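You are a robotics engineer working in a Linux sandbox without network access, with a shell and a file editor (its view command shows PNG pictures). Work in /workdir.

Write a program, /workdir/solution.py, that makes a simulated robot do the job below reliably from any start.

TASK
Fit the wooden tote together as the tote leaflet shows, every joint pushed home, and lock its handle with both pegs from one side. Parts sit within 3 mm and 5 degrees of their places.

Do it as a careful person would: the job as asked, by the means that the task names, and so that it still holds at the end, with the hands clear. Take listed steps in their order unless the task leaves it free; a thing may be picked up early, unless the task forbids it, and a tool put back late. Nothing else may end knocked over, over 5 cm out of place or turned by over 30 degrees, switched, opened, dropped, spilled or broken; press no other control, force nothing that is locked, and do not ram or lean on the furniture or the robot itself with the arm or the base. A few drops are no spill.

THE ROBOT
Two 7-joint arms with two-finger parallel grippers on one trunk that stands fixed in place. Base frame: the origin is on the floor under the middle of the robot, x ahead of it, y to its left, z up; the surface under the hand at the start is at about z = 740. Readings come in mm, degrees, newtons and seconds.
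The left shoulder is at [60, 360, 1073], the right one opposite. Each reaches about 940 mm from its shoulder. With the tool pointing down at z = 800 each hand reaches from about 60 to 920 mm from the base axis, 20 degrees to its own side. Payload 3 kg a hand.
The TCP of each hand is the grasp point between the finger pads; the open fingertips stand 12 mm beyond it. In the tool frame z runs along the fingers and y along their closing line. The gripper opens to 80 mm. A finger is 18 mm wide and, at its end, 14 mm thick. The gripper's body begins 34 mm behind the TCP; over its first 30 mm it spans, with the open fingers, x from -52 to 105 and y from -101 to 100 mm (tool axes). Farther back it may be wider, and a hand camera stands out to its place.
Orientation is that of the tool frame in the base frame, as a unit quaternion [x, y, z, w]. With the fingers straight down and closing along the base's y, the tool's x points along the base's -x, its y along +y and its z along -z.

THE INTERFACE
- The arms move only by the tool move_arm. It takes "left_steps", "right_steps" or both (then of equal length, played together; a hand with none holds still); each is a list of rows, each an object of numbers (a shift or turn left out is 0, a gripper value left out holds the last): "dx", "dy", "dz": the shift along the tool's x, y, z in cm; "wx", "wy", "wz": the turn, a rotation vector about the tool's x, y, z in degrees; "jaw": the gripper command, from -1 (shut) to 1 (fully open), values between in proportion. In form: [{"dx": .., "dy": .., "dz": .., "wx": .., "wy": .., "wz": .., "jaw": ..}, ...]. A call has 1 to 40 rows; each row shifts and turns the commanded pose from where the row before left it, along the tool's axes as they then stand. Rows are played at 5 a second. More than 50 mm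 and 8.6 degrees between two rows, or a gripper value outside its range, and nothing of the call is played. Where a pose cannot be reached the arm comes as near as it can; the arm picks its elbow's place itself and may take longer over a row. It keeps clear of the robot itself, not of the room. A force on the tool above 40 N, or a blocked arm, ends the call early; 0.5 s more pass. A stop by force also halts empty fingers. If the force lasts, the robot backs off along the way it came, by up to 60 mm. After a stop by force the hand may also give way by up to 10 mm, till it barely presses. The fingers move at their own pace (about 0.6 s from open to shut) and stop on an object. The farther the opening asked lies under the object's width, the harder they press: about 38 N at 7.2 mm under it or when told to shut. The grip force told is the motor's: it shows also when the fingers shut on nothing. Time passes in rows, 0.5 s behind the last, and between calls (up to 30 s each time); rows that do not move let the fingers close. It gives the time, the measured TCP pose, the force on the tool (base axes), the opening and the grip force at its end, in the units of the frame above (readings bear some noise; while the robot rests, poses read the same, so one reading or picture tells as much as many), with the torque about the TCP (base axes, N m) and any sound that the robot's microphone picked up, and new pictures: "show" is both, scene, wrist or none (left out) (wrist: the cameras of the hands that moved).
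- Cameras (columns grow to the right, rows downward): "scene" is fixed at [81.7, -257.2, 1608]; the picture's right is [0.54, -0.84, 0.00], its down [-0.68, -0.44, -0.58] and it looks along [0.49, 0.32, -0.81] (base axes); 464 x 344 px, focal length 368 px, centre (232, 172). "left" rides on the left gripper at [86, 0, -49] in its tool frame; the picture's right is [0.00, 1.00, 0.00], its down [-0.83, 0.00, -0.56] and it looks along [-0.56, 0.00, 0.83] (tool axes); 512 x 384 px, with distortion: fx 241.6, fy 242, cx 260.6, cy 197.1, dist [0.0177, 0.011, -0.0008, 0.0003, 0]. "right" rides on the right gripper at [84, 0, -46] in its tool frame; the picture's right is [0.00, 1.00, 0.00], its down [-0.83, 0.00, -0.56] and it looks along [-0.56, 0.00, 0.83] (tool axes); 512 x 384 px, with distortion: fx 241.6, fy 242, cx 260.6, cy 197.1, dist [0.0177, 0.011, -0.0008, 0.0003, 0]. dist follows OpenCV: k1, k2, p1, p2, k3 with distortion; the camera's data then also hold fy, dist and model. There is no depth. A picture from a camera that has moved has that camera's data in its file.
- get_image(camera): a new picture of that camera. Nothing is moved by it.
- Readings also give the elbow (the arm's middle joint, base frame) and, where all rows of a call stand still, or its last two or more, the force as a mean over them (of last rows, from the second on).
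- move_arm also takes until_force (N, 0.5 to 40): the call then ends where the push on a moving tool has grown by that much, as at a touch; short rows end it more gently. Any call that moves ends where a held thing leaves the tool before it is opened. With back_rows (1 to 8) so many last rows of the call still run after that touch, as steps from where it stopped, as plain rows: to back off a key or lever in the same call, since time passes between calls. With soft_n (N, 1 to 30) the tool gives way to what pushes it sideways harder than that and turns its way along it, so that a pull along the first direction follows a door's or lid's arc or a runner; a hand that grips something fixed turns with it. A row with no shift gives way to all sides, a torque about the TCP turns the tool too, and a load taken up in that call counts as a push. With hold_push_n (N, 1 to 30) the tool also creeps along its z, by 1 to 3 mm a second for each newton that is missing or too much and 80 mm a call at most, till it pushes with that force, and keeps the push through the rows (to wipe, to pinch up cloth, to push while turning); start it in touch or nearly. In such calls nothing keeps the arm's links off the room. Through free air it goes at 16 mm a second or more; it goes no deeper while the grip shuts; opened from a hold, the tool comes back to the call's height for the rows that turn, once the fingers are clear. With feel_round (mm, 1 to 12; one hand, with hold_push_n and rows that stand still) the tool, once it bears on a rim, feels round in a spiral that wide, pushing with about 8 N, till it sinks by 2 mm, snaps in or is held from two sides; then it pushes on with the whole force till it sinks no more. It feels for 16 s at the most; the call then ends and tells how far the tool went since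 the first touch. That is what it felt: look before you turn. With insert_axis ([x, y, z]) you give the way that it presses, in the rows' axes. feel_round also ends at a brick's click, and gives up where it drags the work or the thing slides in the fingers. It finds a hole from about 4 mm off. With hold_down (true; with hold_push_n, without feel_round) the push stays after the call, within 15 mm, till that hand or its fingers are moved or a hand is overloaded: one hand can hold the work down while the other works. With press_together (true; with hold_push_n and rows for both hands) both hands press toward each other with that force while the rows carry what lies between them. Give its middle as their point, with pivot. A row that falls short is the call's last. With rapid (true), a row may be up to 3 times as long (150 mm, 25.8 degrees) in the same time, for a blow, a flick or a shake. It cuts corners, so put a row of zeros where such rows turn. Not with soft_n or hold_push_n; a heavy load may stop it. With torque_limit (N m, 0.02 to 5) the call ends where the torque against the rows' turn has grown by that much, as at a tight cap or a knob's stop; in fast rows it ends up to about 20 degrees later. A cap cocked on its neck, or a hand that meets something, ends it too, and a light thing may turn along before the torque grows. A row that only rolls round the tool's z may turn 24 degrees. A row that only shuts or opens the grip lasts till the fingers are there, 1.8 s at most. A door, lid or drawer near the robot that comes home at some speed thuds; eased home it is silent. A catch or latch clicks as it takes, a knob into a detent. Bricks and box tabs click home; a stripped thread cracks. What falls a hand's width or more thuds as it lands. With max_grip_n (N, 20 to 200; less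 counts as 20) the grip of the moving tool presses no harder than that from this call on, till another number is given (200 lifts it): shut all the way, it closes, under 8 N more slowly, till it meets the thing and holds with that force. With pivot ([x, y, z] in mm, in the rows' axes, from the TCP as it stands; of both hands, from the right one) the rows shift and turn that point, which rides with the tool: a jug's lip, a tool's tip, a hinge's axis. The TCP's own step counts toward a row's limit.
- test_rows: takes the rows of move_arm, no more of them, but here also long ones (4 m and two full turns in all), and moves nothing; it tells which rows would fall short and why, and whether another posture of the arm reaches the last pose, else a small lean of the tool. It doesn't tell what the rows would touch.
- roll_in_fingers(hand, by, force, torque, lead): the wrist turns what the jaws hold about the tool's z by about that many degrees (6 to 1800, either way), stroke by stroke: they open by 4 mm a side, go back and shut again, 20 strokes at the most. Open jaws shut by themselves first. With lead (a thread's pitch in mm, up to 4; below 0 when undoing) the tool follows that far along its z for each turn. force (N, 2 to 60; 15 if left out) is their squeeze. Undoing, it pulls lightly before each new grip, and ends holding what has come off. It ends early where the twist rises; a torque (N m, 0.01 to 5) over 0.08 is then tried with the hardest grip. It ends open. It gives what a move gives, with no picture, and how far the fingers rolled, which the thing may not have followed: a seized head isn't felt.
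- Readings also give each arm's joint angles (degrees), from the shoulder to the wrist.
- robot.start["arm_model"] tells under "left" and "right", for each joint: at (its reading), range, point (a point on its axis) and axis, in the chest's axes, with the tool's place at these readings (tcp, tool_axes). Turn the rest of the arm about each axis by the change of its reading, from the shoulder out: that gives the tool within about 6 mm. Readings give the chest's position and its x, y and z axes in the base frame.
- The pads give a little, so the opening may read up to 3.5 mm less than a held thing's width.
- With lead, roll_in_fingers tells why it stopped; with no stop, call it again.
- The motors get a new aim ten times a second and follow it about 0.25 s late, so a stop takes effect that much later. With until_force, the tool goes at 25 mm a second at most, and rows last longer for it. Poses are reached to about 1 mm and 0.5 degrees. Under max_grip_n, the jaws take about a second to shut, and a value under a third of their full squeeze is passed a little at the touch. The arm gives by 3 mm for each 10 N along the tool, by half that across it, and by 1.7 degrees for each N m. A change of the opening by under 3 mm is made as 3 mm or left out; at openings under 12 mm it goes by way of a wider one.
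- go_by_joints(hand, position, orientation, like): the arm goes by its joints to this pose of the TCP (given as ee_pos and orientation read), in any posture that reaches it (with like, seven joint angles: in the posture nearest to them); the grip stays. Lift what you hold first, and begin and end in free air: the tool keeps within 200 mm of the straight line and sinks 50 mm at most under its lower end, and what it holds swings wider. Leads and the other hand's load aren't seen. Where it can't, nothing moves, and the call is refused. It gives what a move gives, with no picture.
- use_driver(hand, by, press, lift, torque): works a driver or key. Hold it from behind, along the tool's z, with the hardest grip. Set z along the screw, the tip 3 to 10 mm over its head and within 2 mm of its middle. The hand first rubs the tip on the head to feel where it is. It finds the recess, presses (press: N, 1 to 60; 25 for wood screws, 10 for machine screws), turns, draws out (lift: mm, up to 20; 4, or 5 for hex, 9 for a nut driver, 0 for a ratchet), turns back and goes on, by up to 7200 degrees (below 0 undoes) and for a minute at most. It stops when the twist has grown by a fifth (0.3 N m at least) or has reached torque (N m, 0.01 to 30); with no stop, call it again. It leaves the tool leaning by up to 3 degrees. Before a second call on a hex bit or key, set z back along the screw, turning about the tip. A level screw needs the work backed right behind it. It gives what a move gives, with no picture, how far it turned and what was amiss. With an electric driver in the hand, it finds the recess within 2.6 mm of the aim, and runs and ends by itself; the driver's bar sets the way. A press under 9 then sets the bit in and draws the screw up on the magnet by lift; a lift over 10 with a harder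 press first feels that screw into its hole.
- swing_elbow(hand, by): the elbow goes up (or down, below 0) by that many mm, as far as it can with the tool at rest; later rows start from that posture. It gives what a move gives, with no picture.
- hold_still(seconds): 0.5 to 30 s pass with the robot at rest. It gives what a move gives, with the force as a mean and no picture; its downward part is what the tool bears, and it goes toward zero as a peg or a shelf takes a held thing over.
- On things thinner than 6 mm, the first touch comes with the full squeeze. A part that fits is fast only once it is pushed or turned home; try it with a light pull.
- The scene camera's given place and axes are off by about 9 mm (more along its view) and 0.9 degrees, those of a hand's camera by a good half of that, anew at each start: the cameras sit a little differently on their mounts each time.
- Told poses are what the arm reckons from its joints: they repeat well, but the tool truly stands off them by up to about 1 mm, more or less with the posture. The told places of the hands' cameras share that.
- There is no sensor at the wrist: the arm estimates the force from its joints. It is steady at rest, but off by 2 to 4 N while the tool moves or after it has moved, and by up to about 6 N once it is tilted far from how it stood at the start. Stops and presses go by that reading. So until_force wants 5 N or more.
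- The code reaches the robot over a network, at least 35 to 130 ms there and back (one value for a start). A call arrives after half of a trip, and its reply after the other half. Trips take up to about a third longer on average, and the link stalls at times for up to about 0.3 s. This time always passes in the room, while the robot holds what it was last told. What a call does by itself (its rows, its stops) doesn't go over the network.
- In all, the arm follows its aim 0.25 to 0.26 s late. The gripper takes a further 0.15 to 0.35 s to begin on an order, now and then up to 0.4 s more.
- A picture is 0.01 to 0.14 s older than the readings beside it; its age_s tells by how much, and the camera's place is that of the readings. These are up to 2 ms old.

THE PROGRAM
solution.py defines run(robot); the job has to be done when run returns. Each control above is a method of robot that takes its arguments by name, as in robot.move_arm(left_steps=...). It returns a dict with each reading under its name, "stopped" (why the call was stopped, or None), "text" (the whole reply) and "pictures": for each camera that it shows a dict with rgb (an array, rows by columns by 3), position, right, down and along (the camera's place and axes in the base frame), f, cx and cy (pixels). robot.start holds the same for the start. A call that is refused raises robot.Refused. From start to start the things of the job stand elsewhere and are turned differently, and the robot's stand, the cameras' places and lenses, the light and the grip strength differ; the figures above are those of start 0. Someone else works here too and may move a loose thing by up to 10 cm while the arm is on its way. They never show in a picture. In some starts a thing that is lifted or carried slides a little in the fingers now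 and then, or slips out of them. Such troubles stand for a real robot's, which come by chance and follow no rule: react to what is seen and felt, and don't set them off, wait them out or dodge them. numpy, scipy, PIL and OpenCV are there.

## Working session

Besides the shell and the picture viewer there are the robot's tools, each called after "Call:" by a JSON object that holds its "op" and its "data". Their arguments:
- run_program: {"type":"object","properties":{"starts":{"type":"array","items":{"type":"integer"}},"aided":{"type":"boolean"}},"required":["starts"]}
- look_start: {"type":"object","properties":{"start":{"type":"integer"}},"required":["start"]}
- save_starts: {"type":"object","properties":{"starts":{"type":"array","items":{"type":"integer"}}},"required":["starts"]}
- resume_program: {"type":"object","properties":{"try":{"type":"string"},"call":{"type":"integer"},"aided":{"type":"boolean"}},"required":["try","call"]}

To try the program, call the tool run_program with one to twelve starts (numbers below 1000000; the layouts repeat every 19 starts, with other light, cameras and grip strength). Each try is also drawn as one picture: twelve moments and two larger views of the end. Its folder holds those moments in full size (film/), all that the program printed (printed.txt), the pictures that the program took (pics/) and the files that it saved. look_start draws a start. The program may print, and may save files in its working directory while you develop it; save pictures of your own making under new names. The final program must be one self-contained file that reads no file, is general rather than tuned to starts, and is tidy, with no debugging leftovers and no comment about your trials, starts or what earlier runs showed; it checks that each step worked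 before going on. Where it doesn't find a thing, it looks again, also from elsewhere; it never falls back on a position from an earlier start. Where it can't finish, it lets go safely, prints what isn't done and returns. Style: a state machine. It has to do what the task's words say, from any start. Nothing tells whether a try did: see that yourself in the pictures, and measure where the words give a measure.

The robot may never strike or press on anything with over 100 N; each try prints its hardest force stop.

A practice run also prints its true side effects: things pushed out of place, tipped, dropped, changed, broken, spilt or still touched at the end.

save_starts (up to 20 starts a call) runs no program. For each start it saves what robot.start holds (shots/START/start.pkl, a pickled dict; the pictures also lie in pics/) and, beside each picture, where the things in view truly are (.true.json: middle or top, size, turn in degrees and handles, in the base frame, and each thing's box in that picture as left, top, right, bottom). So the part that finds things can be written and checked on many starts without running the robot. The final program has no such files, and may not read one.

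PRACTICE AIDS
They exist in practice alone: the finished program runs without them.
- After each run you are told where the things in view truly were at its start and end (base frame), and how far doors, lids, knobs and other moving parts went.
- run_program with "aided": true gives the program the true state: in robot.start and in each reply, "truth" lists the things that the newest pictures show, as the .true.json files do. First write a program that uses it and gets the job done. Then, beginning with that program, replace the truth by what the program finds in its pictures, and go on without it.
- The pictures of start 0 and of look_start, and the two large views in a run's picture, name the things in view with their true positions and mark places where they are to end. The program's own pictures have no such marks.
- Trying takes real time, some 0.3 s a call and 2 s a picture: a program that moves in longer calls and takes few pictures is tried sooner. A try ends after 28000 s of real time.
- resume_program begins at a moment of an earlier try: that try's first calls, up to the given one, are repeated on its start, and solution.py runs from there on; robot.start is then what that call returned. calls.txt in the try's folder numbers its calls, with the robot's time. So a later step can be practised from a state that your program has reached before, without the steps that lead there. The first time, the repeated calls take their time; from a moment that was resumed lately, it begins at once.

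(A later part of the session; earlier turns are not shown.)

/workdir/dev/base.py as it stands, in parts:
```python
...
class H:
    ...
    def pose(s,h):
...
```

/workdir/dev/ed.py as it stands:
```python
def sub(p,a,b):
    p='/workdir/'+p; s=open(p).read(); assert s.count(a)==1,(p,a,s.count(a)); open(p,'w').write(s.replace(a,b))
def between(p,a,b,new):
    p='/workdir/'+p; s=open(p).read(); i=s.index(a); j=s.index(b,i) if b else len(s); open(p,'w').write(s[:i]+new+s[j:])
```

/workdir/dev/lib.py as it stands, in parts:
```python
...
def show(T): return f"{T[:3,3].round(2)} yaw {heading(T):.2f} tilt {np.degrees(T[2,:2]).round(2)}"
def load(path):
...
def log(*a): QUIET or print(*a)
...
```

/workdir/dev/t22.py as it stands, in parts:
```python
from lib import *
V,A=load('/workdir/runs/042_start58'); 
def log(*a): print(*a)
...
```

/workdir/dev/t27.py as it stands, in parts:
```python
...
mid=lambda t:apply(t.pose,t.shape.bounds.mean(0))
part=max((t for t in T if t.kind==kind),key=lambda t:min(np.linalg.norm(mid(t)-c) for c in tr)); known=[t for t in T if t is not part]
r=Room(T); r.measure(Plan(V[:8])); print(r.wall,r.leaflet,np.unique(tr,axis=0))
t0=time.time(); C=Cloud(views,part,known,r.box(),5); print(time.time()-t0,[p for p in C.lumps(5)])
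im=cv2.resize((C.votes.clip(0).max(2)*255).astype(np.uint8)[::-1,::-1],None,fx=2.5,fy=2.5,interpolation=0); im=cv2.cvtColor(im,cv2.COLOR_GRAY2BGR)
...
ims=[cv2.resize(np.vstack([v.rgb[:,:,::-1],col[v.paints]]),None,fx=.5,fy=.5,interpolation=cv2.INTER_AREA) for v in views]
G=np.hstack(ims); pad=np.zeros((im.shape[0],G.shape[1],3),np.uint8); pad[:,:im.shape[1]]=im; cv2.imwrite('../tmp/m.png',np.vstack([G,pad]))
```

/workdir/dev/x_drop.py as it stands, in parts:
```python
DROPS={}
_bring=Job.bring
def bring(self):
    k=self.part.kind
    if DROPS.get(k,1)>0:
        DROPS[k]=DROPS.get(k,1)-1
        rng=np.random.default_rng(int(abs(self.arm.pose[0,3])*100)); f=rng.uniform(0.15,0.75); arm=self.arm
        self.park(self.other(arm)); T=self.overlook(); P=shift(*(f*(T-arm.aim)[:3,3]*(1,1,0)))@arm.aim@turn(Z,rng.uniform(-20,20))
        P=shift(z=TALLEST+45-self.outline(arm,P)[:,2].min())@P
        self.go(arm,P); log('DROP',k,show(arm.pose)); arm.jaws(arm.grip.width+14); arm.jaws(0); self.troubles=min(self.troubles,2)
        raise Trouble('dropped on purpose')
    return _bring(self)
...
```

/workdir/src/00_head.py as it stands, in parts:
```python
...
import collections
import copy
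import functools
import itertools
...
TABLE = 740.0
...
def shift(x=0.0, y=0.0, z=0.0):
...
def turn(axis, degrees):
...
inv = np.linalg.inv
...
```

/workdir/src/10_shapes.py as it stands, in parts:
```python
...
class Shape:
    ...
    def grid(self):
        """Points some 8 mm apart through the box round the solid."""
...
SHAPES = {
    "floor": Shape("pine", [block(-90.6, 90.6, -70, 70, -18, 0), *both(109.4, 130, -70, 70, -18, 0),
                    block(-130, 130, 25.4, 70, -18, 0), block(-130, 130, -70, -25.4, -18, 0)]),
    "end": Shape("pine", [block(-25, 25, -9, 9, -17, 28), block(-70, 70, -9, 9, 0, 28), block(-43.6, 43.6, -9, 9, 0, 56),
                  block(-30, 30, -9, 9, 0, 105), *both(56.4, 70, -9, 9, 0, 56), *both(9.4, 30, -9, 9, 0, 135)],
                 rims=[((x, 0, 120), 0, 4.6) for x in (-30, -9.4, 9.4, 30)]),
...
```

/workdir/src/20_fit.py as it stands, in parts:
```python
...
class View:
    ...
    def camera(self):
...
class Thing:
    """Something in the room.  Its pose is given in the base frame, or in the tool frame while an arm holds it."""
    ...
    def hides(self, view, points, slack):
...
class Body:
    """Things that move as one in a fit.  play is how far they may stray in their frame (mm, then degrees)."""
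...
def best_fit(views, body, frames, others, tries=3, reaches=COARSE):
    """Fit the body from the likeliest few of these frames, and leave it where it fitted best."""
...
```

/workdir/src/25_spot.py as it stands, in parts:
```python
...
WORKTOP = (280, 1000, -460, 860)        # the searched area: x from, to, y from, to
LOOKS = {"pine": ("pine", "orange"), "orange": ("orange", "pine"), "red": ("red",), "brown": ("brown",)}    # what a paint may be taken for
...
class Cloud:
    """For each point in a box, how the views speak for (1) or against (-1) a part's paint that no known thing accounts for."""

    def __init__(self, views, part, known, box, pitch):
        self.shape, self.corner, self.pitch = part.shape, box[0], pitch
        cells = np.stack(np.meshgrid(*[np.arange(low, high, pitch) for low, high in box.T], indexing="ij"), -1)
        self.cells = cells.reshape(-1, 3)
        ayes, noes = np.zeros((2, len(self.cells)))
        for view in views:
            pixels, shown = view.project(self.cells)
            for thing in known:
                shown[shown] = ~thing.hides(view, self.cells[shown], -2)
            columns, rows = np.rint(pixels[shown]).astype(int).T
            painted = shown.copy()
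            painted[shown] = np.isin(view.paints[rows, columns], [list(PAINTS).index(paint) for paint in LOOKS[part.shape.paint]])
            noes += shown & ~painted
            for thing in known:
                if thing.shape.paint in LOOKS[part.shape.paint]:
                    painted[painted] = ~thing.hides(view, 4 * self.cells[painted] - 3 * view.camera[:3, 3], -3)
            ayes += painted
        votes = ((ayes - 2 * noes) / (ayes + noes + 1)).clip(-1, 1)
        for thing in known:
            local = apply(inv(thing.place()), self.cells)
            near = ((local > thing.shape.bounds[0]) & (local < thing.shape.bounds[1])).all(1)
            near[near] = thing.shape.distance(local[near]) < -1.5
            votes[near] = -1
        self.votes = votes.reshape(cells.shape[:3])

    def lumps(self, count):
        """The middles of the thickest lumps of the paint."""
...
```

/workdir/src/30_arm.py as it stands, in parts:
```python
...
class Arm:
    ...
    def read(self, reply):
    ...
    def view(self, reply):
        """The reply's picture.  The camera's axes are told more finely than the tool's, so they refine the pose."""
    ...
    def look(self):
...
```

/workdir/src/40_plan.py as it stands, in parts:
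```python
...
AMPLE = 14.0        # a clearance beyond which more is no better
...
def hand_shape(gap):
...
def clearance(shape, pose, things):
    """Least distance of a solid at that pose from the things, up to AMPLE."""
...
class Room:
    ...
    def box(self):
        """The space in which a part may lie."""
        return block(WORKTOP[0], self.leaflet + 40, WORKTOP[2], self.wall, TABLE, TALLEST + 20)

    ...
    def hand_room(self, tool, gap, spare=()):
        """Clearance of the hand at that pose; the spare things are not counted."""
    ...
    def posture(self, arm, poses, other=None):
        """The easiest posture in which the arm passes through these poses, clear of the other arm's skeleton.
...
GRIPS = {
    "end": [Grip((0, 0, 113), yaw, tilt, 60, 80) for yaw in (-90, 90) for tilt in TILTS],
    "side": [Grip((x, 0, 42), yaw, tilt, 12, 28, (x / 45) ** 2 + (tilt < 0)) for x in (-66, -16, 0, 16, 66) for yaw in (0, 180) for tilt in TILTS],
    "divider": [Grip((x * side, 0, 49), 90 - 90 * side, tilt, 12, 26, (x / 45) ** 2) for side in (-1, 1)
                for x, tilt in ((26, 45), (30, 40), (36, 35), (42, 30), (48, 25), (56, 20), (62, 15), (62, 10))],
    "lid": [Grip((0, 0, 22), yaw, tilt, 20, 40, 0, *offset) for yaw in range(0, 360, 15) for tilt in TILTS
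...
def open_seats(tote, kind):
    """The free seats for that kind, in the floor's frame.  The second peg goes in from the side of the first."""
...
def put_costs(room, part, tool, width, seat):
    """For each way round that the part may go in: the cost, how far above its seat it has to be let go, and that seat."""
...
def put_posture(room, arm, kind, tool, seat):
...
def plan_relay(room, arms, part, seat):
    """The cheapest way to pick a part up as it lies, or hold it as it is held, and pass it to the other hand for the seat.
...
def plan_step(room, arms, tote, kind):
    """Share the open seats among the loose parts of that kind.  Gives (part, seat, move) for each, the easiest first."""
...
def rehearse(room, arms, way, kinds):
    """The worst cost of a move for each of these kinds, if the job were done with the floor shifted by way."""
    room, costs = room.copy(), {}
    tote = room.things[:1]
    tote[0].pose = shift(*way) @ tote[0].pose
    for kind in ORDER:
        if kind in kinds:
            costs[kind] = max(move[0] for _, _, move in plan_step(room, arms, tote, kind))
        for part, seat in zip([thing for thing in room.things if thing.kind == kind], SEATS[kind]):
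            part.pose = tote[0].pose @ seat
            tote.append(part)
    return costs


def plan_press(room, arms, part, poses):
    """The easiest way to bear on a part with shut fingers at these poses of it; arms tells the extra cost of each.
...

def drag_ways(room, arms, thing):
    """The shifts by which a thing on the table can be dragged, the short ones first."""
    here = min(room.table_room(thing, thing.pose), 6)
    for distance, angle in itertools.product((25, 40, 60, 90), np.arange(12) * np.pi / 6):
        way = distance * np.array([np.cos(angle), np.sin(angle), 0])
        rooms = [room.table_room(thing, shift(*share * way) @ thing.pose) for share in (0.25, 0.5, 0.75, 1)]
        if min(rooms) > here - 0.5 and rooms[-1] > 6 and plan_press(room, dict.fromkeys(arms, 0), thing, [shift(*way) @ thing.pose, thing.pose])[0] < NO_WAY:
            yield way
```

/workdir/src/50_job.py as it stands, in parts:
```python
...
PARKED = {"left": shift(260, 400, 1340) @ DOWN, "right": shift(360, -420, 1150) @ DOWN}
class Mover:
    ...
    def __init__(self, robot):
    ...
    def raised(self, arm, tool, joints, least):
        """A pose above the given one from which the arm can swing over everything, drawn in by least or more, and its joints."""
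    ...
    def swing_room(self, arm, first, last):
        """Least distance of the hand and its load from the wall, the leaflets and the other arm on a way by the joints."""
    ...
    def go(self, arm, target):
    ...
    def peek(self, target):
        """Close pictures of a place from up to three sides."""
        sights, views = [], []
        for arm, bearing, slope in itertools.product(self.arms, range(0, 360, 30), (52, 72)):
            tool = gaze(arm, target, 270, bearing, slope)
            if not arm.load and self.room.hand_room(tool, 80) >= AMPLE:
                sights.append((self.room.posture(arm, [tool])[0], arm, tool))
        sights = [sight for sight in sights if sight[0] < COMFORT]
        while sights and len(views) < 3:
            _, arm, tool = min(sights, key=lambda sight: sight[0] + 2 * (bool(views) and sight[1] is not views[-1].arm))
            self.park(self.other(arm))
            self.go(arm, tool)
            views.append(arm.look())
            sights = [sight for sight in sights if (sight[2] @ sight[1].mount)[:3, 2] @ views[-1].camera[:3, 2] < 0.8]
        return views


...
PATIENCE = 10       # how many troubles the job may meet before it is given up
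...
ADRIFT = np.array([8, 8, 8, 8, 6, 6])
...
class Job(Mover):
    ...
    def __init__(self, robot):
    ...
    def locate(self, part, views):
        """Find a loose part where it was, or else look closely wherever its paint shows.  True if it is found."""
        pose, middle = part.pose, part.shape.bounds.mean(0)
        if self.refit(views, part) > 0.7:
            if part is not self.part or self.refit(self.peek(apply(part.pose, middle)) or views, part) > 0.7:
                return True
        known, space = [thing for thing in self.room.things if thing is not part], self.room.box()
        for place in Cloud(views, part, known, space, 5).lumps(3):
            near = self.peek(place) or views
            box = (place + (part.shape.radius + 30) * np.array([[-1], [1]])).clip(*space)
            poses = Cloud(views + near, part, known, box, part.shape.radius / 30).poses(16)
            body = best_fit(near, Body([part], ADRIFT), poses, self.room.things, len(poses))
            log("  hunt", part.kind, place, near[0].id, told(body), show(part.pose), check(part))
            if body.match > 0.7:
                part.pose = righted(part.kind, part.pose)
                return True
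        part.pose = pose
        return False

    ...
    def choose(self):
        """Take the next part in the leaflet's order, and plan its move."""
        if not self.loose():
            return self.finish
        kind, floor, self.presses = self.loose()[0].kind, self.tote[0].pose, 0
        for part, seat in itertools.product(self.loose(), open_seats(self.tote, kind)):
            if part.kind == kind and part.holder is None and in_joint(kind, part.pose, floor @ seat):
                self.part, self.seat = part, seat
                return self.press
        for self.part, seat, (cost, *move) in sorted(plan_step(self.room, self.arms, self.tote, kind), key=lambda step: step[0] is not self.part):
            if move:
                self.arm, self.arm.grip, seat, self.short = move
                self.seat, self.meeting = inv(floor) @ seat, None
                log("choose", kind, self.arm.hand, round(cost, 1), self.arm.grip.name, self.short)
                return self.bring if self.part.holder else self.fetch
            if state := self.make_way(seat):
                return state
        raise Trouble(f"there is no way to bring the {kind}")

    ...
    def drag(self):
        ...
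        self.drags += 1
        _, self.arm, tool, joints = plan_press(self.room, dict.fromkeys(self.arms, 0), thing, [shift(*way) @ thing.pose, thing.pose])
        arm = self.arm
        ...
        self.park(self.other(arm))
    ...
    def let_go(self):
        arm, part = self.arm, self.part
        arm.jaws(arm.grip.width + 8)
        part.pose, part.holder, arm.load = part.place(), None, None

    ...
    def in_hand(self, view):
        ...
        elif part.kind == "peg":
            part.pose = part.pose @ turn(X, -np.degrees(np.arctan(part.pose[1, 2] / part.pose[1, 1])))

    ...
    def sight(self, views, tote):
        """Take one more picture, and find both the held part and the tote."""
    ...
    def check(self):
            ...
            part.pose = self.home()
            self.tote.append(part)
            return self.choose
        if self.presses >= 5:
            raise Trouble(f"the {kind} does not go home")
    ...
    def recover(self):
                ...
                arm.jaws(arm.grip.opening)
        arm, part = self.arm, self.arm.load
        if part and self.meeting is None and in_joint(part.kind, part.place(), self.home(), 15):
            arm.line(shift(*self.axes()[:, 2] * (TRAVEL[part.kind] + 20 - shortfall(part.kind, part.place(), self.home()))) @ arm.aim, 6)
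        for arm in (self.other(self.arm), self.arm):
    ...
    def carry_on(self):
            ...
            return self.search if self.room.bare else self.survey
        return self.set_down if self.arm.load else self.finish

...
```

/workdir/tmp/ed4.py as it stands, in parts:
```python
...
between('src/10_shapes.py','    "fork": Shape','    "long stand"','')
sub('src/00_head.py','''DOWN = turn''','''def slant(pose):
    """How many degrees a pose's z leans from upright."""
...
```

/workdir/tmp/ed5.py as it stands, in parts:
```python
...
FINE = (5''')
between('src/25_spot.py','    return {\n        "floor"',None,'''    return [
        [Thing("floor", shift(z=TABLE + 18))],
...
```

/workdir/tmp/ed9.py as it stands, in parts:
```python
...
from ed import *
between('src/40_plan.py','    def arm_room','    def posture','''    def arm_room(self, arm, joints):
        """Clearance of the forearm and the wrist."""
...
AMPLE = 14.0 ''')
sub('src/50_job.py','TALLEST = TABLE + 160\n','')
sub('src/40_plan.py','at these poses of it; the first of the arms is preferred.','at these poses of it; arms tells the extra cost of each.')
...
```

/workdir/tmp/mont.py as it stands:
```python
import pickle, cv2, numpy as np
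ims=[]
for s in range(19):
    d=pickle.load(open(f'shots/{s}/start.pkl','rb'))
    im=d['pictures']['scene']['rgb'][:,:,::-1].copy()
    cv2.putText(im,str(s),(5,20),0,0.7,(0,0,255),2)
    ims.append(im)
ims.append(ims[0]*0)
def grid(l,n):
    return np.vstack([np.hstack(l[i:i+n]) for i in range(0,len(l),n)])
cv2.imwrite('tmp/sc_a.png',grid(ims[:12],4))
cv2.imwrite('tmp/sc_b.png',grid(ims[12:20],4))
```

View /workdir/tmp/m.png

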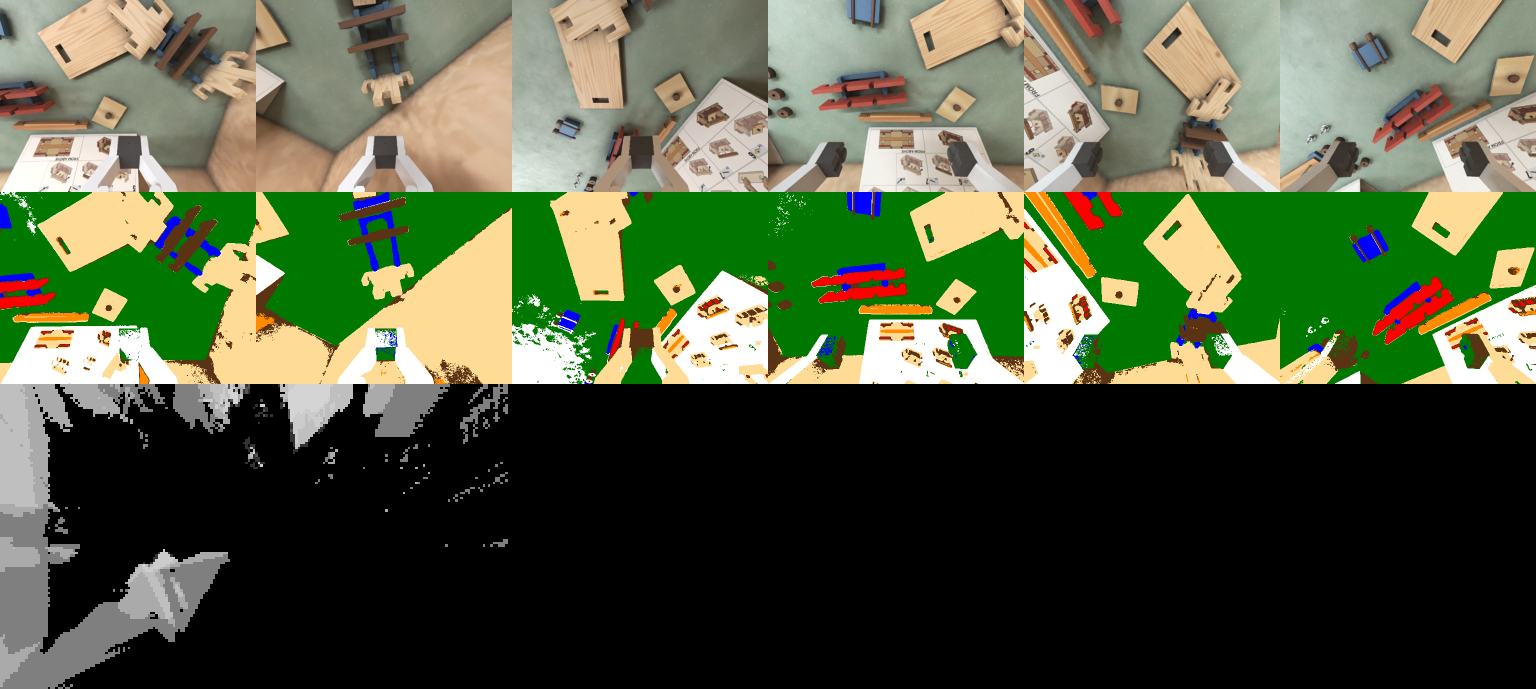

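```bash
cd /workdir/dev; python - <<'E'
from ed import *
sub('src/50_job.py','turn(X, -np.degrees(np.arctan(part','turn(X, np.degrees(np.arctan(part')
sub('src/25_spot.py','''    def __init__(self, views, part, known, box, pitch):
        self.shape, self.corner, self.pitch = part.shape, box[0], pitch
''','''    def __init__(self, views, part, room, box, pitch):
        self.shape, self.corner, self.pitch = part.shape, box[0], pitch
        known, table = [thing for thing in room.things if thing is not part], room.box()[:, :2]
''')
sub('src/25_spot.py','''            for thing in known:
                if thing.shape.paint in LOOKS[part.shape.paint]:
                    painted[painted] = ~thing.hides(view, 4 * self.cells[painted] - 3 * view.camera[:3, 3], -3)
''','''            rays = self.cells - view.camera[:3, 3]
            feet = self.cells + rays * (self.cells[:, 2:] - TABLE) / (-rays[:, 2:]).clip(1)
            painted &= ((feet[:, :2] > table[0]) & (feet[:, :2] < table[1])).all(1)
            for thing in known:
                if thing.shape.paint in LOOKS[part.shape.paint]:
                    painted[painted] = ~thing.hides(view, feet[painted], -3)
''')
sub('src/40_plan.py','self.leaflet + 40, WORKTOP[2], self.wall, TABLE','self.leaflet, WORKTOP[2], self.wall - 10, TABLE')
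sub('src/50_job.py','''        known, space = [thing for thing in self.room.things if thing is not part], self.room.box()
        for place in Cloud(views, part, known, space, 5).lumps(3):''','''        for place in Cloud(views, part, self.room, self.room.box(), 5).lumps(3):''')
sub('src/50_job.py','.clip(*space)','.clip(*self.room.box())')
sub('src/50_job.py','Cloud(views + near, part, known, box,','Cloud(views + near, part, self.room, box,')
sub('src/50_job.py','if not arm.load and self.room.hand_room(tool, 80) >= AMPLE:','if not arm.load and tool[0, 3] > 330 and self.room.hand_room(tool, 80) >= AMPLE:')
sub('dev/t27.py','C=Cloud(views,part,known,','C=Cloud(views,part,r,')
s=open('t27.py').read()+'''
for place in C.lumps(2):
    t0=time.time(); box=(place+(part.shape.radius+30)*np.array([[-1],[1]])).clip(*r.box())
    poses=Cloud(views,part,r,box,part.shape.radius/30).poses(16); t1=time.time()
    b=best_fit(views,Body([part],ADRIFT),poses,T,16); print(place,round(b.match,2),mid(part),show(part.pose),t1-t0,time.time()-t1)
'''; open('t27.py','w').write(s)
E
python t27.py 043_start60 end 11 17; python t27.py 043_start64 end 11 17
```

```text
652.0 856.0 [[583. 410. 820.]
 [655. 546. 819.]]
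5.766087532043457 [array([580., 415., 795.]), array([580., 250., 890.]), array([730., 445., 755.]), array([610., 565., 745.]), array([ 750., -200.,  765.])]
[580. 415. 795.] 0.86 [583.55 409.38 819.84] [602.59 412.13 764.06] yaw -172.35 tilt [-18.68  -0.17] 1.5613422393798828 0.9769773483276367
[580. 250. 890.] 0.86 [583.55 409.4  819.85] [602.61 412.15 764.08] yaw 7.70 tilt [18.7   0.16] 1.8077244758605957 0.9717795848846436
552.0 848.0 [[464. 223. 768.]
 [600. 444. 819.]]
5.21726393699646 [array([475., 250., 775.]), array([540., 110., 890.]), array([ 740., -260.,  780.]), array([345., 170., 760.]), array([565., 485., 790.])]
[475. 250. 775.] 0.87 [464.05 222.91 767.36] [500.82 268.71 761.71] yaw 142.28 tilt [-10.68 -56.03] 1.4318034648895264 1.020292043685913
[540. 110. 890.] 0.39 [466.47 225.84 787.93] [499.88 266.27 760.91] yaw -34.88 tilt [ 8.96 50.14] 1.8073079586029053 0.9624531269073486
```

```bash
cd /workdir/dev; python - <<'E'
from ed import *
J='src/50_job.py'
sub(J,'''        for self.part, seat, (cost, *move) in sorted(plan_step(self.room, self.arms, self.tote, kind), key=lambda step: step[0] is not self.part):
''','''        steps = plan_step(self.room, self.arms, self.tote, kind)
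        for self.part, seat, (cost, *move) in sorted(steps, key=lambda step: (step[0].holder is None, step[0] is not self.part)):
            if self.part.holder and self.room.failed[self.part.holder.grip] >= 2:
                return self.set_down
''')
sub(J,'''        arm, part = self.arm, self.part
        self.troubles += 1
''','''        arm = self.arm = next(arm for arm in self.arms if arm.load)
        part = self.part = arm.load
        self.troubles += 1
''')
sub(J,'return self.set_down if self.arm.load else self.finish','return self.set_down if any(arm.load for arm in self.arms) else self.finish')
sub(J,'''        arm, part = self.arm, self.arm.load
        if part and self.meeting''','''        arm, part = self.arm, self.arm.load
        self.room.failed[arm.grip] += bool(part)
        if part and self.meeting''')
sub(J,'''            self.tote.append(part)
''','''            self.tote.append(part)
            self.room.failed.clear()
''')
sub(J,'plan_press(self.room, dict.fromkeys(self.arms, 0), thing, [shift(*way) @ thing.pose, thing.pose])','plan_drag(self.room, self.arms, thing, way)')
sub('src/40_plan.py','plan_press(room, dict.fromkeys(arms, 0), thing, [shift(*way) @ thing.pose, thing.pose])[0]','plan_drag(room, arms, thing, way)[0]')
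sub('src/40_plan.py','def drag_ways(','''def plan_drag(room, arms, thing, way):
    return plan_press(room, {arm: 0 for arm in arms if not arm.load}, thing, [shift(*way) @ thing.pose, thing.pose])


def drag_ways(''')
sub('src/40_plan.py','''            part.pose = tote[0].pose @ seat
''','''            part.pose, part.holder = tote[0].pose @ seat, None
''')
sub(J,'''            self.go(arm, tool)
            views.append(arm.look())
            sights = [sight for sight in sights if (sight[2] @ sight[1].mount)[:3, 2] @ views[-1].camera[:3, 2] < 0.8]
''','''            with contextlib.suppress(Trouble):
                self.go(arm, tool)
                views.append(arm.look())
            sights = [sight for sight in sights if (sight[2] @ sight[1].mount)[:3, 2] @ (tool @ arm.mount)[:3, 2] < 0.8]
''')
sub('src/00_head.py','import copy\n','import contextlib\nimport copy\n')
sub('dev/x_drop.py','self.troubles=min(self.troubles,2)','self.troubles=0')
sub('dev/x_drop.py','DROPS={}','DROPS={}; PATIENCE=4')
E
cd ..; python dev/build.py dev/x_drop.py
```

```text
(no output)
```

Call:
{"op": "run_program", "data": {"starts": [60,64], "aided": true}}

```text
start 60: the program ran to its end; ended at 933 s after 487 calls; force stops 0; side effects: none; picture: runs/044_start60/film.png
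truly, at the start (base frame, mm): tote floor middle [594.0, 193.0, 749.0], turned -85.0 degrees; tote end middle [655.0, 546.0, 819.0], turned 11.0 degrees; tote side middle [658.0, -154.0, 788.0], turned -91.0 degrees; tote divider middle [674.0, 444.0, 788.0], turned 11.0 degrees; locking peg middle [579.0, -81.0, 760.0], turned 53.0 degrees; tote end middle [665.0, 495.0, 819.0], turned 11.0 degrees; tote side middle [710.0, -155.0, 788.0], turned -91.0 degrees; tote divider middle [683.0, 394.0, 788.0], turned 11.0 degrees; locking peg middle [550.0, -120.0, 760.0], turned 53.0 degrees; tote lid middle [744.0, 260.0, 756.0], turned -3.0 degrees; tote handle middle [793.0, -31.0, 755.0], turned -92.0 degrees; peg rest middle [567.0, -103.0, 750.0], turned -127.0 degrees; wing nut middle [559.0, -380.0, 752.0], turned 110.0 degrees; short board stand middle [684.0, -155.0, 758.0], turned -1.0 degrees; long board stand middle [669.0, 470.0, 758.0], turned -79.0 degrees; tote leaflet middle [947.0, 184.0, 873.0], turned -91.0 degrees
truly, at the end (base frame, mm): tote floor middle [594.0, 193.0, 749.0], turned -85.0 degrees; tote end middle [602.0, 97.0, 817.0], turned -175.0 degrees; tote side middle [658.0, -154.0, 788.0], turned -91.0 degrees; tote divider middle [674.0, 444.0, 788.0], turned 11.0 degrees; locking peg middle [571.0, -75.0, 765.0], turned 114.0 degrees; tote end middle [586.0, 293.0, 817.0], turned -175.0 degrees; tote side middle [578.0, 33.0, 840.0], turned -89.0 degrees; tote divider middle [683.0, 394.0, 788.0], turned 11.0 degrees; locking peg middle [549.0, -124.0, 760.0], turned 53.0 degrees; tote lid middle [744.0, 260.0, 756.0], turned -3.0 degrees; tote handle middle [793.0, -31.0, 755.0], turned -92.0 degrees; wing nut middle [559.0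, -455.0, 752.0], turned 110.0 degrees; wing nut middle [559.0, -380.0, 752.0], turned 110.0 degrees
Trouble: that place is out of reach.
Trouble: dropped on purpose.
Trouble: the peg is not found.
Trouble: the peg is not found.
Not fitted: side, side, divider, divider, lid, handle, peg, peg.

start 64: the program ran to its end; ended at 475 s after 225 calls; force stops 0; side effects: none; picture: runs/044_start64/film.png
truly, at the start (base frame, mm): tote floor middle [499.0, 98.0, 749.0], turned -66.0 degrees; tote end middle [600.0, 444.0, 819.0], turned -33.0 degrees; tote side middle [655.0, -191.0, 788.0], turned -83.0 degrees; tote divider middle [544.0, 356.0, 788.0], turned -33.0 degrees; locking peg middle [467.0, -143.0, 760.0], turned 81.0 degrees; tote end middle [572.0, 400.0, 819.0], turned -33.0 degrees; tote side middle [707.0, -185.0, 788.0], turned -83.0 degrees; tote divider middle [517.0, 314.0, 788.0], turned -33.0 degrees; locking peg middle [460.0, -191.0, 760.0], turned 81.0 degrees; tote lid middle [745.0, 122.0, 756.0], turned 60.0 degrees; tote handle middle [789.0, -90.0, 755.0], turned -90.0 degrees; wing nut middle [559.0, -480.0, 752.0], turned 110.0 degrees; peg rest middle [466.0, -167.0, 750.0], turned -99.0 degrees; round spacer middle [632.0, -485.0, 750.0], turned 90.0 degrees; wing nut middle [559.0, -555.0, 752.0], turned 110.0 degrees; short board stand middle [681.0, -188.0, 758.0], turned 7.0 degrees
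truly, at the end (base frame, mm): tote floor middle [499.0, 98.0, 749.0], turned -66.0 degrees; tote end middle [603.0, 450.0, 820.0], turned -33.0 degrees; tote side middle [655.0, -191.0, 788.0], turned -83.0 degrees; tote divider middle [544.0, 356.0, 788.0], turned -33.0 degrees; locking peg middle [467.0, -143.0, 760.0], turned 81.0 degrees; tote end middle [561.0, 376.0, 826.0], turned -33.0 degrees; tote side middle [707.0, -185.0, 788.0], turned -83.0 degrees; tote divider middle [515.0, 312.0, 789.0], turned -33.0 degrees; locking peg middle [460.0, -191.0, 760.0], turned 81.0 degrees; tote lid middle [745.0, 122.0, 756.0], turned 60.0 degrees; tote handle middle [789.0, -90.0, 755.0], turned -90.0 degrees
Trouble: dropped on purpose.
Trouble: there is no room to lift the hand.
Trouble: there is no room to lift the hand.
Trouble: the arm found no way over.
Not fitted: end, end, side, side, divider, divider, lid, handle, peg, peg.
```

```bash
cd /workdir; for s in 60 64; do echo "# $s"; grep "DROP\|Trouble\|choose \|hunt\|REFUSED\|STOP\|seated\|gap\|see peg\|== pass\|== set" runs/044_start$s/log.txt | grep -v "== choose\|see peg .* m [01]\.[789]" | cut -c1-260 | head -40; done; cat > dev/t28.py <<'E'
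from lib import *
V,A=load('/workdir/runs/'+sys.argv[1]); I=[int(a) for a in sys.argv[4:]]
ims=[cv2.putText(cv2.resize(V[i].rgb[:,:,::-1],None,fx=float(sys.argv[3]),fy=float(sys.argv[3])),str(i),(5,18),0,.6,(0,0,255),2) for i in I]
cv2.imwrite('../tmp/m.png',grid(ims,int(sys.argv[2])))
E
```

```text
# 60
choose end left 0.0 ((0, 0, 113), 90, 0, 0, 0) 0
  gap 60.1 [-0.3  0.3 -0.7]
Trouble: that place is out of reach
choose end left 0.0 ((0, 0, 113), 90, 0, 0, 0) 0
  seated 19 m 0.81/298 [-0.4 -0.  -0.9 -0.1  0.1 -0.1] true-est [0.  0.4 0.8] short -0.7 
choose end left 0.5 ((0, 0, 113), 90, -15, 0, 0) 0
  gap 59.8 [-1.6  0.3 -1.5]
  seated 31 m 0.81/315 [-0.4 -0.1 -0.4  0.   0.  -0.2] true-est [-0.4  0.3  0.9] short -0.4 
choose side right 1.6 ((0, 0, 42), 0, 0, 0, 0) 0
  gap 12.0 [ 1.4 -1.8  2.3]
DROP side [613.1  25.3 987. ] yaw -90.65 tilt [0.41 0.89]
Trouble: dropped on purpose
  hunt side [590.  35. 795.] 41 m 0.92/859 [203.6  93.9 105.3 -45.2  87.6 102.3] [605.47  34.87 840.62] yaw -87.75 tilt [-42.78  38.11] true-est [-0.5 -0.   0.6]
choose relay side left 4.1 (array([-78.,   8.,  28.]), 0, 0, 0, -15) ((16, 0, 42), 180, 0, 0, 0) [ 595.16  -14.33 1022.42] yaw -57.43 tilt [ 0.   40.51]
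  gap 56.5 [-2.1 -2.6 -3.4]
== set_down t=321.5 real=313
  see peg 52 m 0.54/426 [ 2.8 -0.7 -2.6 -0.  -0.8 -0.3] true-est [-8.1  9.9  6.2]
  hunt peg [ 700. -380.  755.] 56 m 0.36/334 [ 247.1 -204.    -9.9 -104.2   62.8  -29.8] [ 634.69 -383.31  753.06] yaw -96.20 tilt [ -4.71 -49.86] true-est [-83.3 281.6   8.8]
  hunt peg [ 630. -380.  760.] 59 m 0.40/350 [  5.3  -5.1  -0.3 101.   -6.1  -4.3] [ 636.34 -389.14  757.21] yaw -92.58 tilt [  0.79 -17.13] true-est [-86.3 287.6   2.5]
  hunt peg [ 770. -380.  755.] 62 m 0.34/364 [  -3.1   65.9   16.9 -101.7   -2.1   -3.4] [ 704.33 -389.17  753.57] yaw -91.94 tilt [  4.24 -49.66] true-est [-154.6  287.6    4.8]
  see peg 70 m 0.53/766 [ 3.1 -0.7 -3.3  0.  -1.4  0.4] true-est [-8.4 10.1  6.4]
  hunt peg [ 700. -380.  755.] 74 m 0.34/345 [ 249.1 -211.8   -7.2   62.1  -36.3  -59.3] [ 637.   -390.01  757.98] yaw -102.07 tilt [-2.74 53.67] true-est [-83.3 288.    3.1]
  hunt peg [ 630. -380.  755.] 77 m 0.39/347 [   0.8   -8.6    2.7 -128.7  -11.4   16.8] [ 631.54 -389.35  750.81] yaw -89.30 tilt [  7.42 -49.84] true-est [-82.8 287.7   6.3]
  hunt peg [ 770. -380.  755.] 80 m 0.35/347 [ 1.7 30.1 69.8 41.5  7.7  0.1] [ 707.23 -389.21  758.05] yaw -94.10 tilt [  1.61 -18.8 ] true-est [-156.6  287.6    1.3]
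Trouble: the peg is not found
  see peg 88 m 0.53/410 [ 2.9 -0.2 -3.4 -0.   1.2 -0.3] true-est [-8.1  9.9  8. ]
  hunt peg [ 700. -380.  755.] 92 m 0.37/361 [ 301.6 -170.9    2.   -86.8   40.   -44.3] [ 700.12 -389.06  754.01] yaw -90.34 tilt [  3.88 -57.03] true-est [-151.   287.5    4.5]
  hunt peg [ 630. -380.  760.] 95 m 0.38/351 [  0.3   5.4 -69.5 -90.3   0.3  -3. ] [ 630.4  -388.97  753.45] yaw -88.50 tilt [5.84 4.88] true-est [-82.  287.3   4.3]
  hunt peg [ 770. -385.  755.] 98 m 0.38/352 [  2.4 -76.  -10.2  87.7   0.9   7.9] [ 707.04 -388.99  757.35] yaw -94.58 tilt [  1.96 -56.92] true-est [-156.2  287.4    1.9]
  see peg 106 m 0.54/784 [ 3.1 -0.1 -2.7  0.  -1.7 -0. ] true-est [-8.4 10.   6.1]
  hunt peg [ 700. -380.  755.] 110 m 0.35/343 [ 245.2 -213.4   -9.   -41.7   19.8  -46.6] [ 633.05 -388.9   757.45] yaw -85.88 tilt [  0.9  -39.86] true-est [-85.7 287.3   2.2]
  hunt peg [ 630. -380.  760.] 113 m 0.39/347 [   0.     2.7    1.4 -138.9    9.7    3.5] [ 635.99 -388.74  756.56] yaw -93.82 tilt [1.44 3.86] true-est [-85.5 287.2   2.9]
  hunt peg [ 770. -380.  755.] 116 m 0.36/349 [ -4.1 -70.9  -6.3 103.8   1.1   0.4] [ 707.28 -389.31  757.94] yaw -94.77 tilt [  1.78 -56.31] true-est [-156.4  287.7    1.4]
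Trouble: the peg is not found
# 64
choose end left 0.0 ((0, 0, 113), -90, 0, 0, 0) 0
  gap 59.8 [ 0.9 -0.2  1.5]
DROP end [ 525.8  315.  1075.1] yaw 68.90 tilt [-0.22  0.12]
Trouble: dropped on purpose
  hunt end [545. 350. 840.] 17 m 0.88/962 [ -0.7 -83.2  67.2   0.9 124.6 128. ] [528.89 325.69 824.58] yaw 147.34 tilt [ 0.12 57.27] true-est [ 0.3  0.7 -0.2]
  hunt end [625. 480. 785.] 20 m 0.36/177 [ 27.2  42.4   9.9  -9.  -36.2 127.2] [646.68 468.81 767.04] yaw 101.70 tilt [  5.17 -28.16] true-est [-16.1  -8.4   1.9]
  hunt end [525. 365. 900.] 21 m 0.43/829 [ 24.3  33.8   7.   12.2 -24.4  66. ] [609.43 486.82 758.72] yaw 172.19 tilt [ -0.34 -18.53] true-est [ -3.5 -18.    5.4]
  hunt end [ 715. -265.  815.] 24 m 0.51/422 [-124.7  609.1  205.9  -41.6  -64.9  -69.8] [ 645.7  -167.14  757.28] yaw 12.13 tilt [57.23  2.67] true-est [-92.7 601.6  68.5]
  hunt divider [515. 320. 775.] 27 m 0.92/314 [ 0.1  1.1 -2.  12.2 -1.3 -0.5] [516.95 314.51 760.71] yaw -32.33 tilt [0.36 7.32] true-est [0.1 0.4 0.5]
Trouble: there is no room to lift the hand
  hunt end [625. 480. 785.] 39 m 0.37/299 [ 42.8  44.   -6.2 -20.7 -32.5 125.1] [660.59 462.1  750.87] yaw 97.37 tilt [ -3.72 -29.42] true-est [-27.1 -11.5  18.7]
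  hunt end [525. 365. 900.] 40 m 0.41/903 [ 24.3  38.8  33.   14.1 -30.4  64. ] [607.55 480.2  757.64] yaw 168.24 tilt [  1.29 -12.76] true-est [ -3.1 -17.1   4.9]
  hunt end [475. 510. 770.] 43 m 0.31/196 [ -8.7  30.7 107.9 133.  -77.1   9.4] [607.22 425.17 855.77] yaw 113.72 tilt [28.34 21.64] true-est [-17.1  -9.5  10.4]
Trouble: there is no room to lift the hand
  hunt end [625. 480. 790.] 53 m 0.35/150 [ 20.2  48.3   7.5   1.2 -38.1 132.7] [643.67 477.45 764.66] yaw 108.93 tilt [ 11.31 -26.3 ] true-est [-17.9  -8.8   4.2]
  hunt end [525. 365. 900.] 54 m 0.44/800 [  12.8   35.2    3.6   16.1   19.2 -113.3] [607.72 481.13 754.18] yaw -6.56 tilt [ 0.21 15.56] true-est [ -2.7 -15.2   9. ]
  hunt end [ 735. -255.  795.] 57 m 0.45/457 [ 178.8 -625.5  229.6 -103.  -123.    -6.7] [ 709.37 -199.22  805.96] yaw 93.62 tilt [31.02 -4.59] true-est [-140.8  543.8   69.4]
Trouble: the arm found no way over
```

```bash
cd /workdir/dev; python t28.py 044_start60 4 0.75 41 42 44 45 46 47 48 50; cp ../tmp/m.png ../tmp/m1.png;  python t28.py 044_start64 4 0.75 11 12 17 18 19 20 21 22; python -c "
import cv2,numpy as np; cv2.imwrite('../tmp/m.png',np.vstack([cv2.imread('../tmp/m1.png'),cv2.imread('../tmp/m.png')]))"; sed -n 10,24p ../runs/044_start60/log.txt | cut -c1-150; grep -A12 "choose relay" ../runs/044_start60/log.txt | cut -c1-150
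```

```text
rehearsal {'end': 0.6, 'side': 1.8, 'divider': 7.1, 'lid': 0.0, 'handle': 2.6, 'peg': 4.8}
== choose t=29.1 real=32
choose end left 0.0 ((0, 0, 113), 90, 0, 0, 0) 0
== fetch t=29.1 real=32
  see end 8 m 0.82/328 [-0.6 -0.6 -1.2 -0.  -0.  -0.2] true-est [-0.   0.9  1.8]
  see end 9 m 0.80/656 [ 0.2 -0.2  0.9  0.  -0.   0.1] true-est [-0.2  1.1  0.9]
  gap 60.1 [-0.3  0.3 -0.7]
  in hand 10 m 0.78/274 [ 0.1  0.3 -0.8 -0.6 -0.1  0.1] 60.1
  stand m 0.81/195 [-0.3 -0.3 -0.4  0.1 -0.  -0.1]
== bring t=61.7 real=51
Trouble: that place is out of reach
== recover t=61.7 real=51
== search t=70.6 real=61
  in hand 11 m 0.71/273 [ 0.1  0.2 -1.  -0.5 -0.2  0. ] 60.1
  in hand 12 m 0.76/273 [-0.1  0.4 -0.9 -0.4 -0.1  0. ] 60.1
choose relay side left 4.1 (array([-78.,   8.,  28.]), 0, 0, 0, -15) ((16, 0, 42), 180, 0, 0, 0) [ 595.16  -14.33 1022.42] yaw -57.43 tilt [ 0.   40.5
== fetch t=298.1 real=297
  see side 44 m 0.98/192 [-0.1 -0.4 -0.4 -0.3 -0.2  0.2] true-est [-0.9 -0.3  0.6]
  see side 45 m 0.95/335 [-0.4  0.1  0.  -0.1  0.  -0.1] true-est [-0.8 -0.5  0.3]
  gap 56.5 [-2.1 -2.6 -3.4]
  in hand 46 m 0.79/103 [-0.2  1.8 -0.2 13.5 -0.4  0.7] 56.5
== choose t=321.5 real=312
== set_down t=321.5 real=313
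== search t=335.9 real=326
  find floor m 0.76/2962 [ 0. -0.  0. -0. -0. -0.] true-est [ 0.4 -0.1 -0.2]
  find long stand m 0.85/1675 [-0.1  0.1 -0.1 -0.  -0.  -0. ] 
  find short stand m 0.93/2834 [ 0.   0.1 -0.3  0.1 -0.  -0. ] true-est [0.1 0.6 0.8]
  find peg rest m 0.80/2745 [ 0.2 -1.2  0.5 -0.2  0.   0.1] true-est [ 0.9 -0.3 -0.4]
```

View /workdir/tmp/m.png

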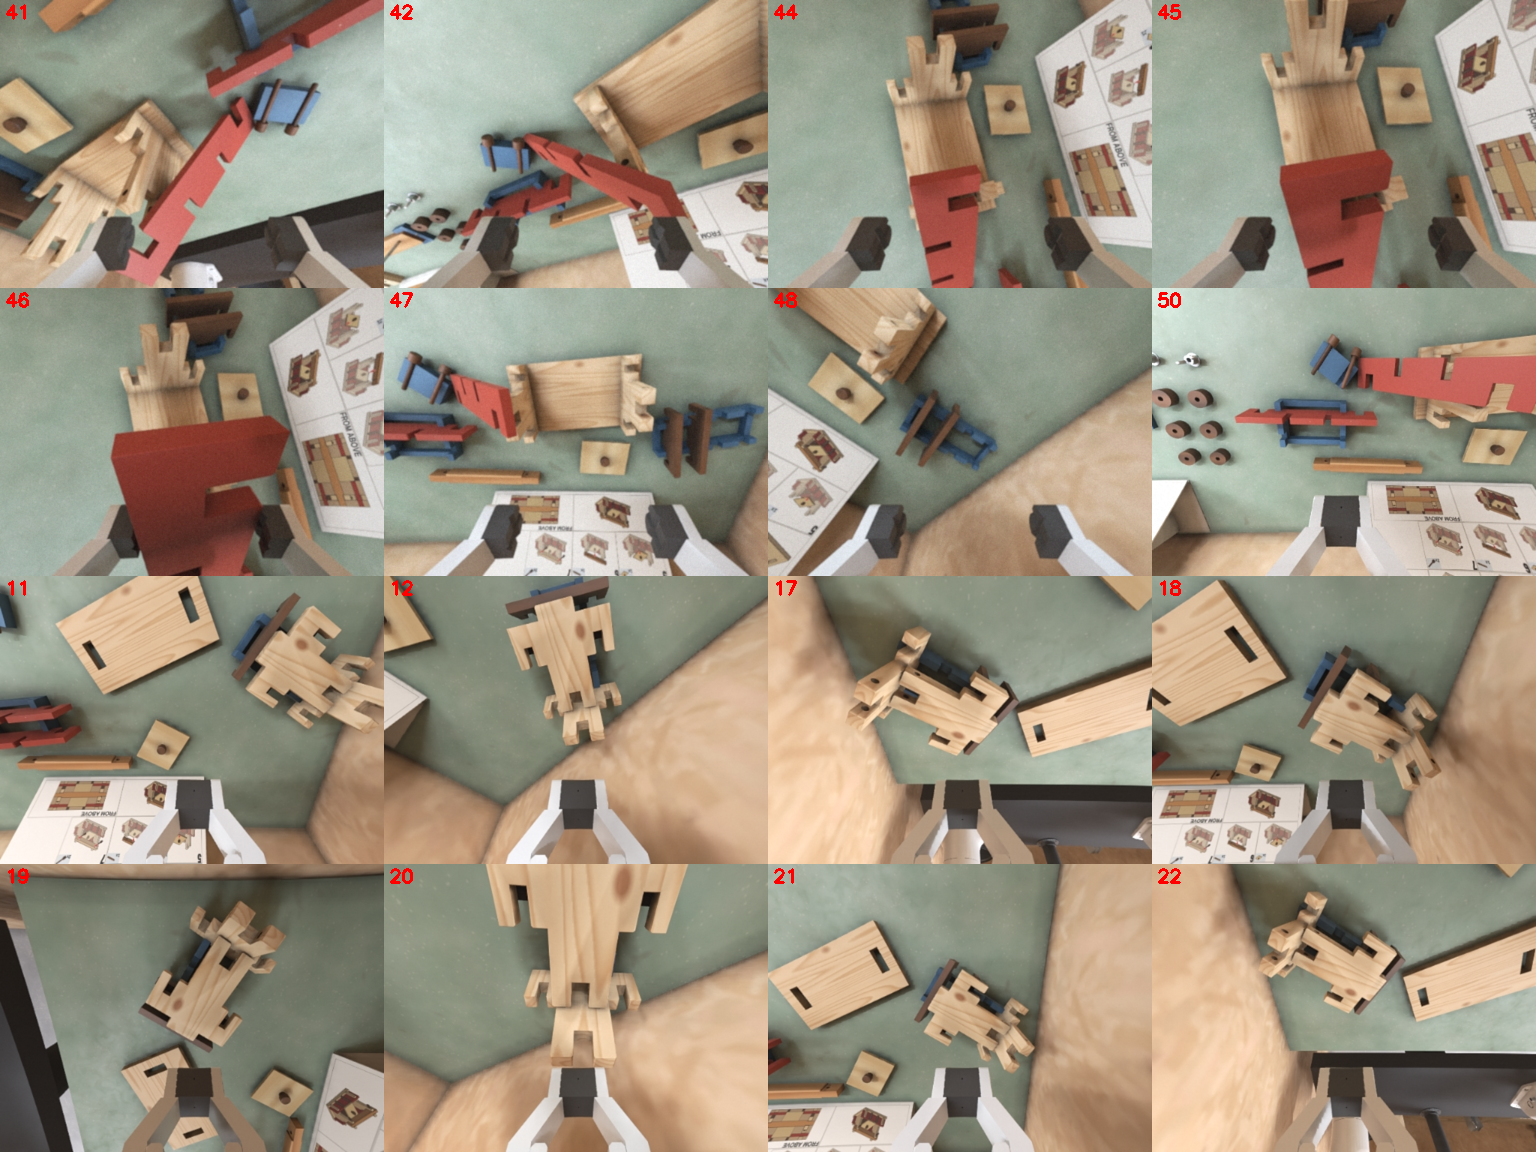

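```bash
cd /workdir/dev; cat >> lib.py <<'E'
def snap(run,t):
    S=pickle.load(open(f'/workdir/runs/{run}/snap.pkl','rb')); S=S[min(S,key=lambda u:abs(u-t))]
    memo=pickle.loads(S['memo']); O={f'@{i}':object.__new__(globals()[c]) for i,(c,_) in memo.items()}
    def dec(x):
        if isinstance(x,str): return O.get(x,x)
        if type(x) is tuple and len(x)==2 and isinstance(x[0],str) and x[0]=='tree': return cKDTree(x[1])
        if type(x) in (list,tuple): return type(x)(dec(y) for y in x)
        return {k:dec(v) for k,v in x.items()} if isinstance(x,dict) else x
    for i,(c,d) in memo.items():
        o=O[f'@{i}']; vars(o).update(dec(d))
        if c=='Thing': o.shape=SHAPES[o.kind]
    J=O[S['root']]; J.room.failed=collections.Counter(); return J
E
cat > t29.py <<'E'
from lib import *
import lib
J=snap('044_start60',321.5); p=J.part; seat=J.tote[0].pose@open_seats(J.tote,'side')[0]
pm=lib.plan_meeting
def w(room,giver,held,taker,grip):
    r=pm(room,giver,held,taker,grip); print(grip.name,r[0]); return r
lib.plan_meeting=w
print(show(inv(p.pose))); print(plan_relay(J.room,J.arms,p,seat)[0])
for l in open('../runs/044_start64/log.txt'):
    if l.startswith('== recover'):
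        J=snap('044_start64',float(l.split()[2][2:])); print([(a.joints,show(a.aim)) for a in J.arms])
E
python t29.py | cut -c1-260 | tail -22; grep REFUSED ../runs/044_start64/log.txt | cut -c1-300
```

```text
[-78.15   7.33  29.74] yaw 179.69 tilt [  0.76 -55.68]
100.0
[(array([   6.1,  -13.8,   -0.7,  133.3,    0.1,   60.4, -105.7]), '[ 525.21  314.07 1075.12] yaw 69.01 tilt [ 0.04 -0.  ]'), (array([-10.8, -47. ,  -0.4, 147.9,  -0.2,  79.1, -10.9]), '[ 360. -420. 1150.] yaw 180.00 tilt [-0.  0.]')]
[(array([ -4.2,  -3.8,  -1.6, 144. ,   5.3,  40.3, -99.7]), '[514.58 399.9  943.39] yaw 90.18 tilt [-3.31 -0.29]'), (array([-11.9, -47. ,   0.5, 147.9,   0.3,  79.1, -11.9]), '[ 360. -420. 1150.] yaw 180.00 tilt [-0.  0.]')]
[(array([ -9.2,  -9.2,   0.3, 151.6,  -5.5,  36.6,  85.5]), '[475.42 430.1  938.39] yaw -89.82 tilt [-3.31 -0.29]'), (array([-10.9, -46.8,   0. , 147.8,  -0.4,  79.2, -10.6]), '[ 360. -420. 1150.] yaw 180.00 tilt [-0.  0.]')]
[(array([-10.6, -54. ,  -0.3, 121.8,  -0.2, 112.5, -10.8]), '[ 260.  400. 1340.] yaw 180.00 tilt [-0.  0.]'), (array([-10.9, -46.8,  -0.3, 147.8,  -0.1,  79.1, -10.8]), '[ 360. -420. 1150.] yaw 180.00 tilt [-0.  0.]')]
```

```bash
cd /workdir/dev; cat > t29.py <<'E'
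from lib import *
J=snap('044_start60',321.5); p=J.part; r=J.room
for s in open_seats(J.tote,'side'):
    seat=J.tote[0].pose@s
    for g in GRIPS['side'][22::10]:
        print(g.name,[(round(c,1),round(put_posture(r,J.arms[1],'side',g.tool,q)[0],1)) for c,_,q in put_costs(r,p,g.tool,12,seat)],clearance(hand_shape(28),g.tool,[Thing('hand',inv(p.pose),hand_shape(80))]))
print(p.holder is J.arms[0],J.arms[0].grip.opening)
ts=[float(l.split()[2][2:]) for l in open('../runs/044_start64/log.txt') if l.startswith('== recover')]
for t in ts[1:3]:
    J=snap('044_start64',t); a=J.arms[0]; T=PARKED['left']; j=J.room.posture(a,[T])[1]
    for pull in (0,60,120,180):
        try:
            (s,f),(o,l)=J.raised(a,a.aim,a.joints,pull),J.raised(a,T,j,pull); print(pull,s[:3,3],o[:3,3],J.swing_room(a,f,l),f,l)
        except Trouble as e: print(pull,e)
E
python t29.py | cut -c1-260 | sed 's/np.float64//g'
```

```text
((0, 0, 42), 0, 0, 0, 0) [((0.3), inf), ((0.3), (0.0))] -3.7648840855420787
((16, 0, 42), 0, 0, 0, 0) [((0.3), inf), ((0.3), (0.0))] -3.57628721297921
((66, 0, 42), 0, 0, 0, 0) [(inf, (5.5)), (inf, (0.2))] 10.70696669859147
((0, 0, 42), 0, 0, 0, 0) [((0.3), inf), ((0.3), inf)] -3.7648840855420787
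((16, 0, 42), 0, 0, 0, 0) [((0.3), inf), ((0.3), inf)] -3.57628721297921
((66, 0, 42), 0, 0, 0, 0) [(inf, (4.2)), (inf, inf)] 10.70696669859147
True 80
0 [514.58 399.9  957.54] [ 260.  400. 1340.] 21.80996089469795 [ -4.21  -5.43  -1.6  143.39   4.55  42.75 -99.  ] [-11.28 -54.14   0.   121.85   0.   112.3  -11.31]
60 [454.81 394.65 957.54] [ 201.17  388.23 1340.  ] 27.564352318151577 [ -4.35 -15.43  -1.6  154.14   4.24  41.99 -98.91] [-11.28 -62.55   0.   124.17   0.   118.38 -11.3 ]
120 [395.04 389.39 957.54] [ 142.33  376.45 1340.  ] 32.911892863122546 [ -4.66 -27.    -1.6  164.35   3.7   43.33 -98.64] [-11.27 -70.24   0.   124.92   0.   125.31 -11.3 ]
180 there is no room to lift the hand
0 [475.42 430.1  957.54] [ 260.  400. 1340.] 12.26522053927556 [ -9.07 -11.68   0.3  150.72  -4.9   40.29  85.09] [-11.28 -54.14   0.   121.85   0.   112.3  -11.31]
60 [416.26 420.11 957.54] [ 201.17  388.23 1340.  ] 21.39807420705654 [ -8.9  -22.61   0.3  161.14  -4.76  40.79  85.11] [-11.28 -62.55   0.   124.17   0.   118.38 -11.3 ]
120 [357.1  410.12 957.54] [ 142.33  376.45 1340.  ] 31.100907346307963 [ -8.56 -35.89   0.3  171.05  -4.38  44.18  84.96] [-11.27 -70.24   0.   124.92   0.   125.31 -11.3 ]
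180 there is no room to lift the hand
```

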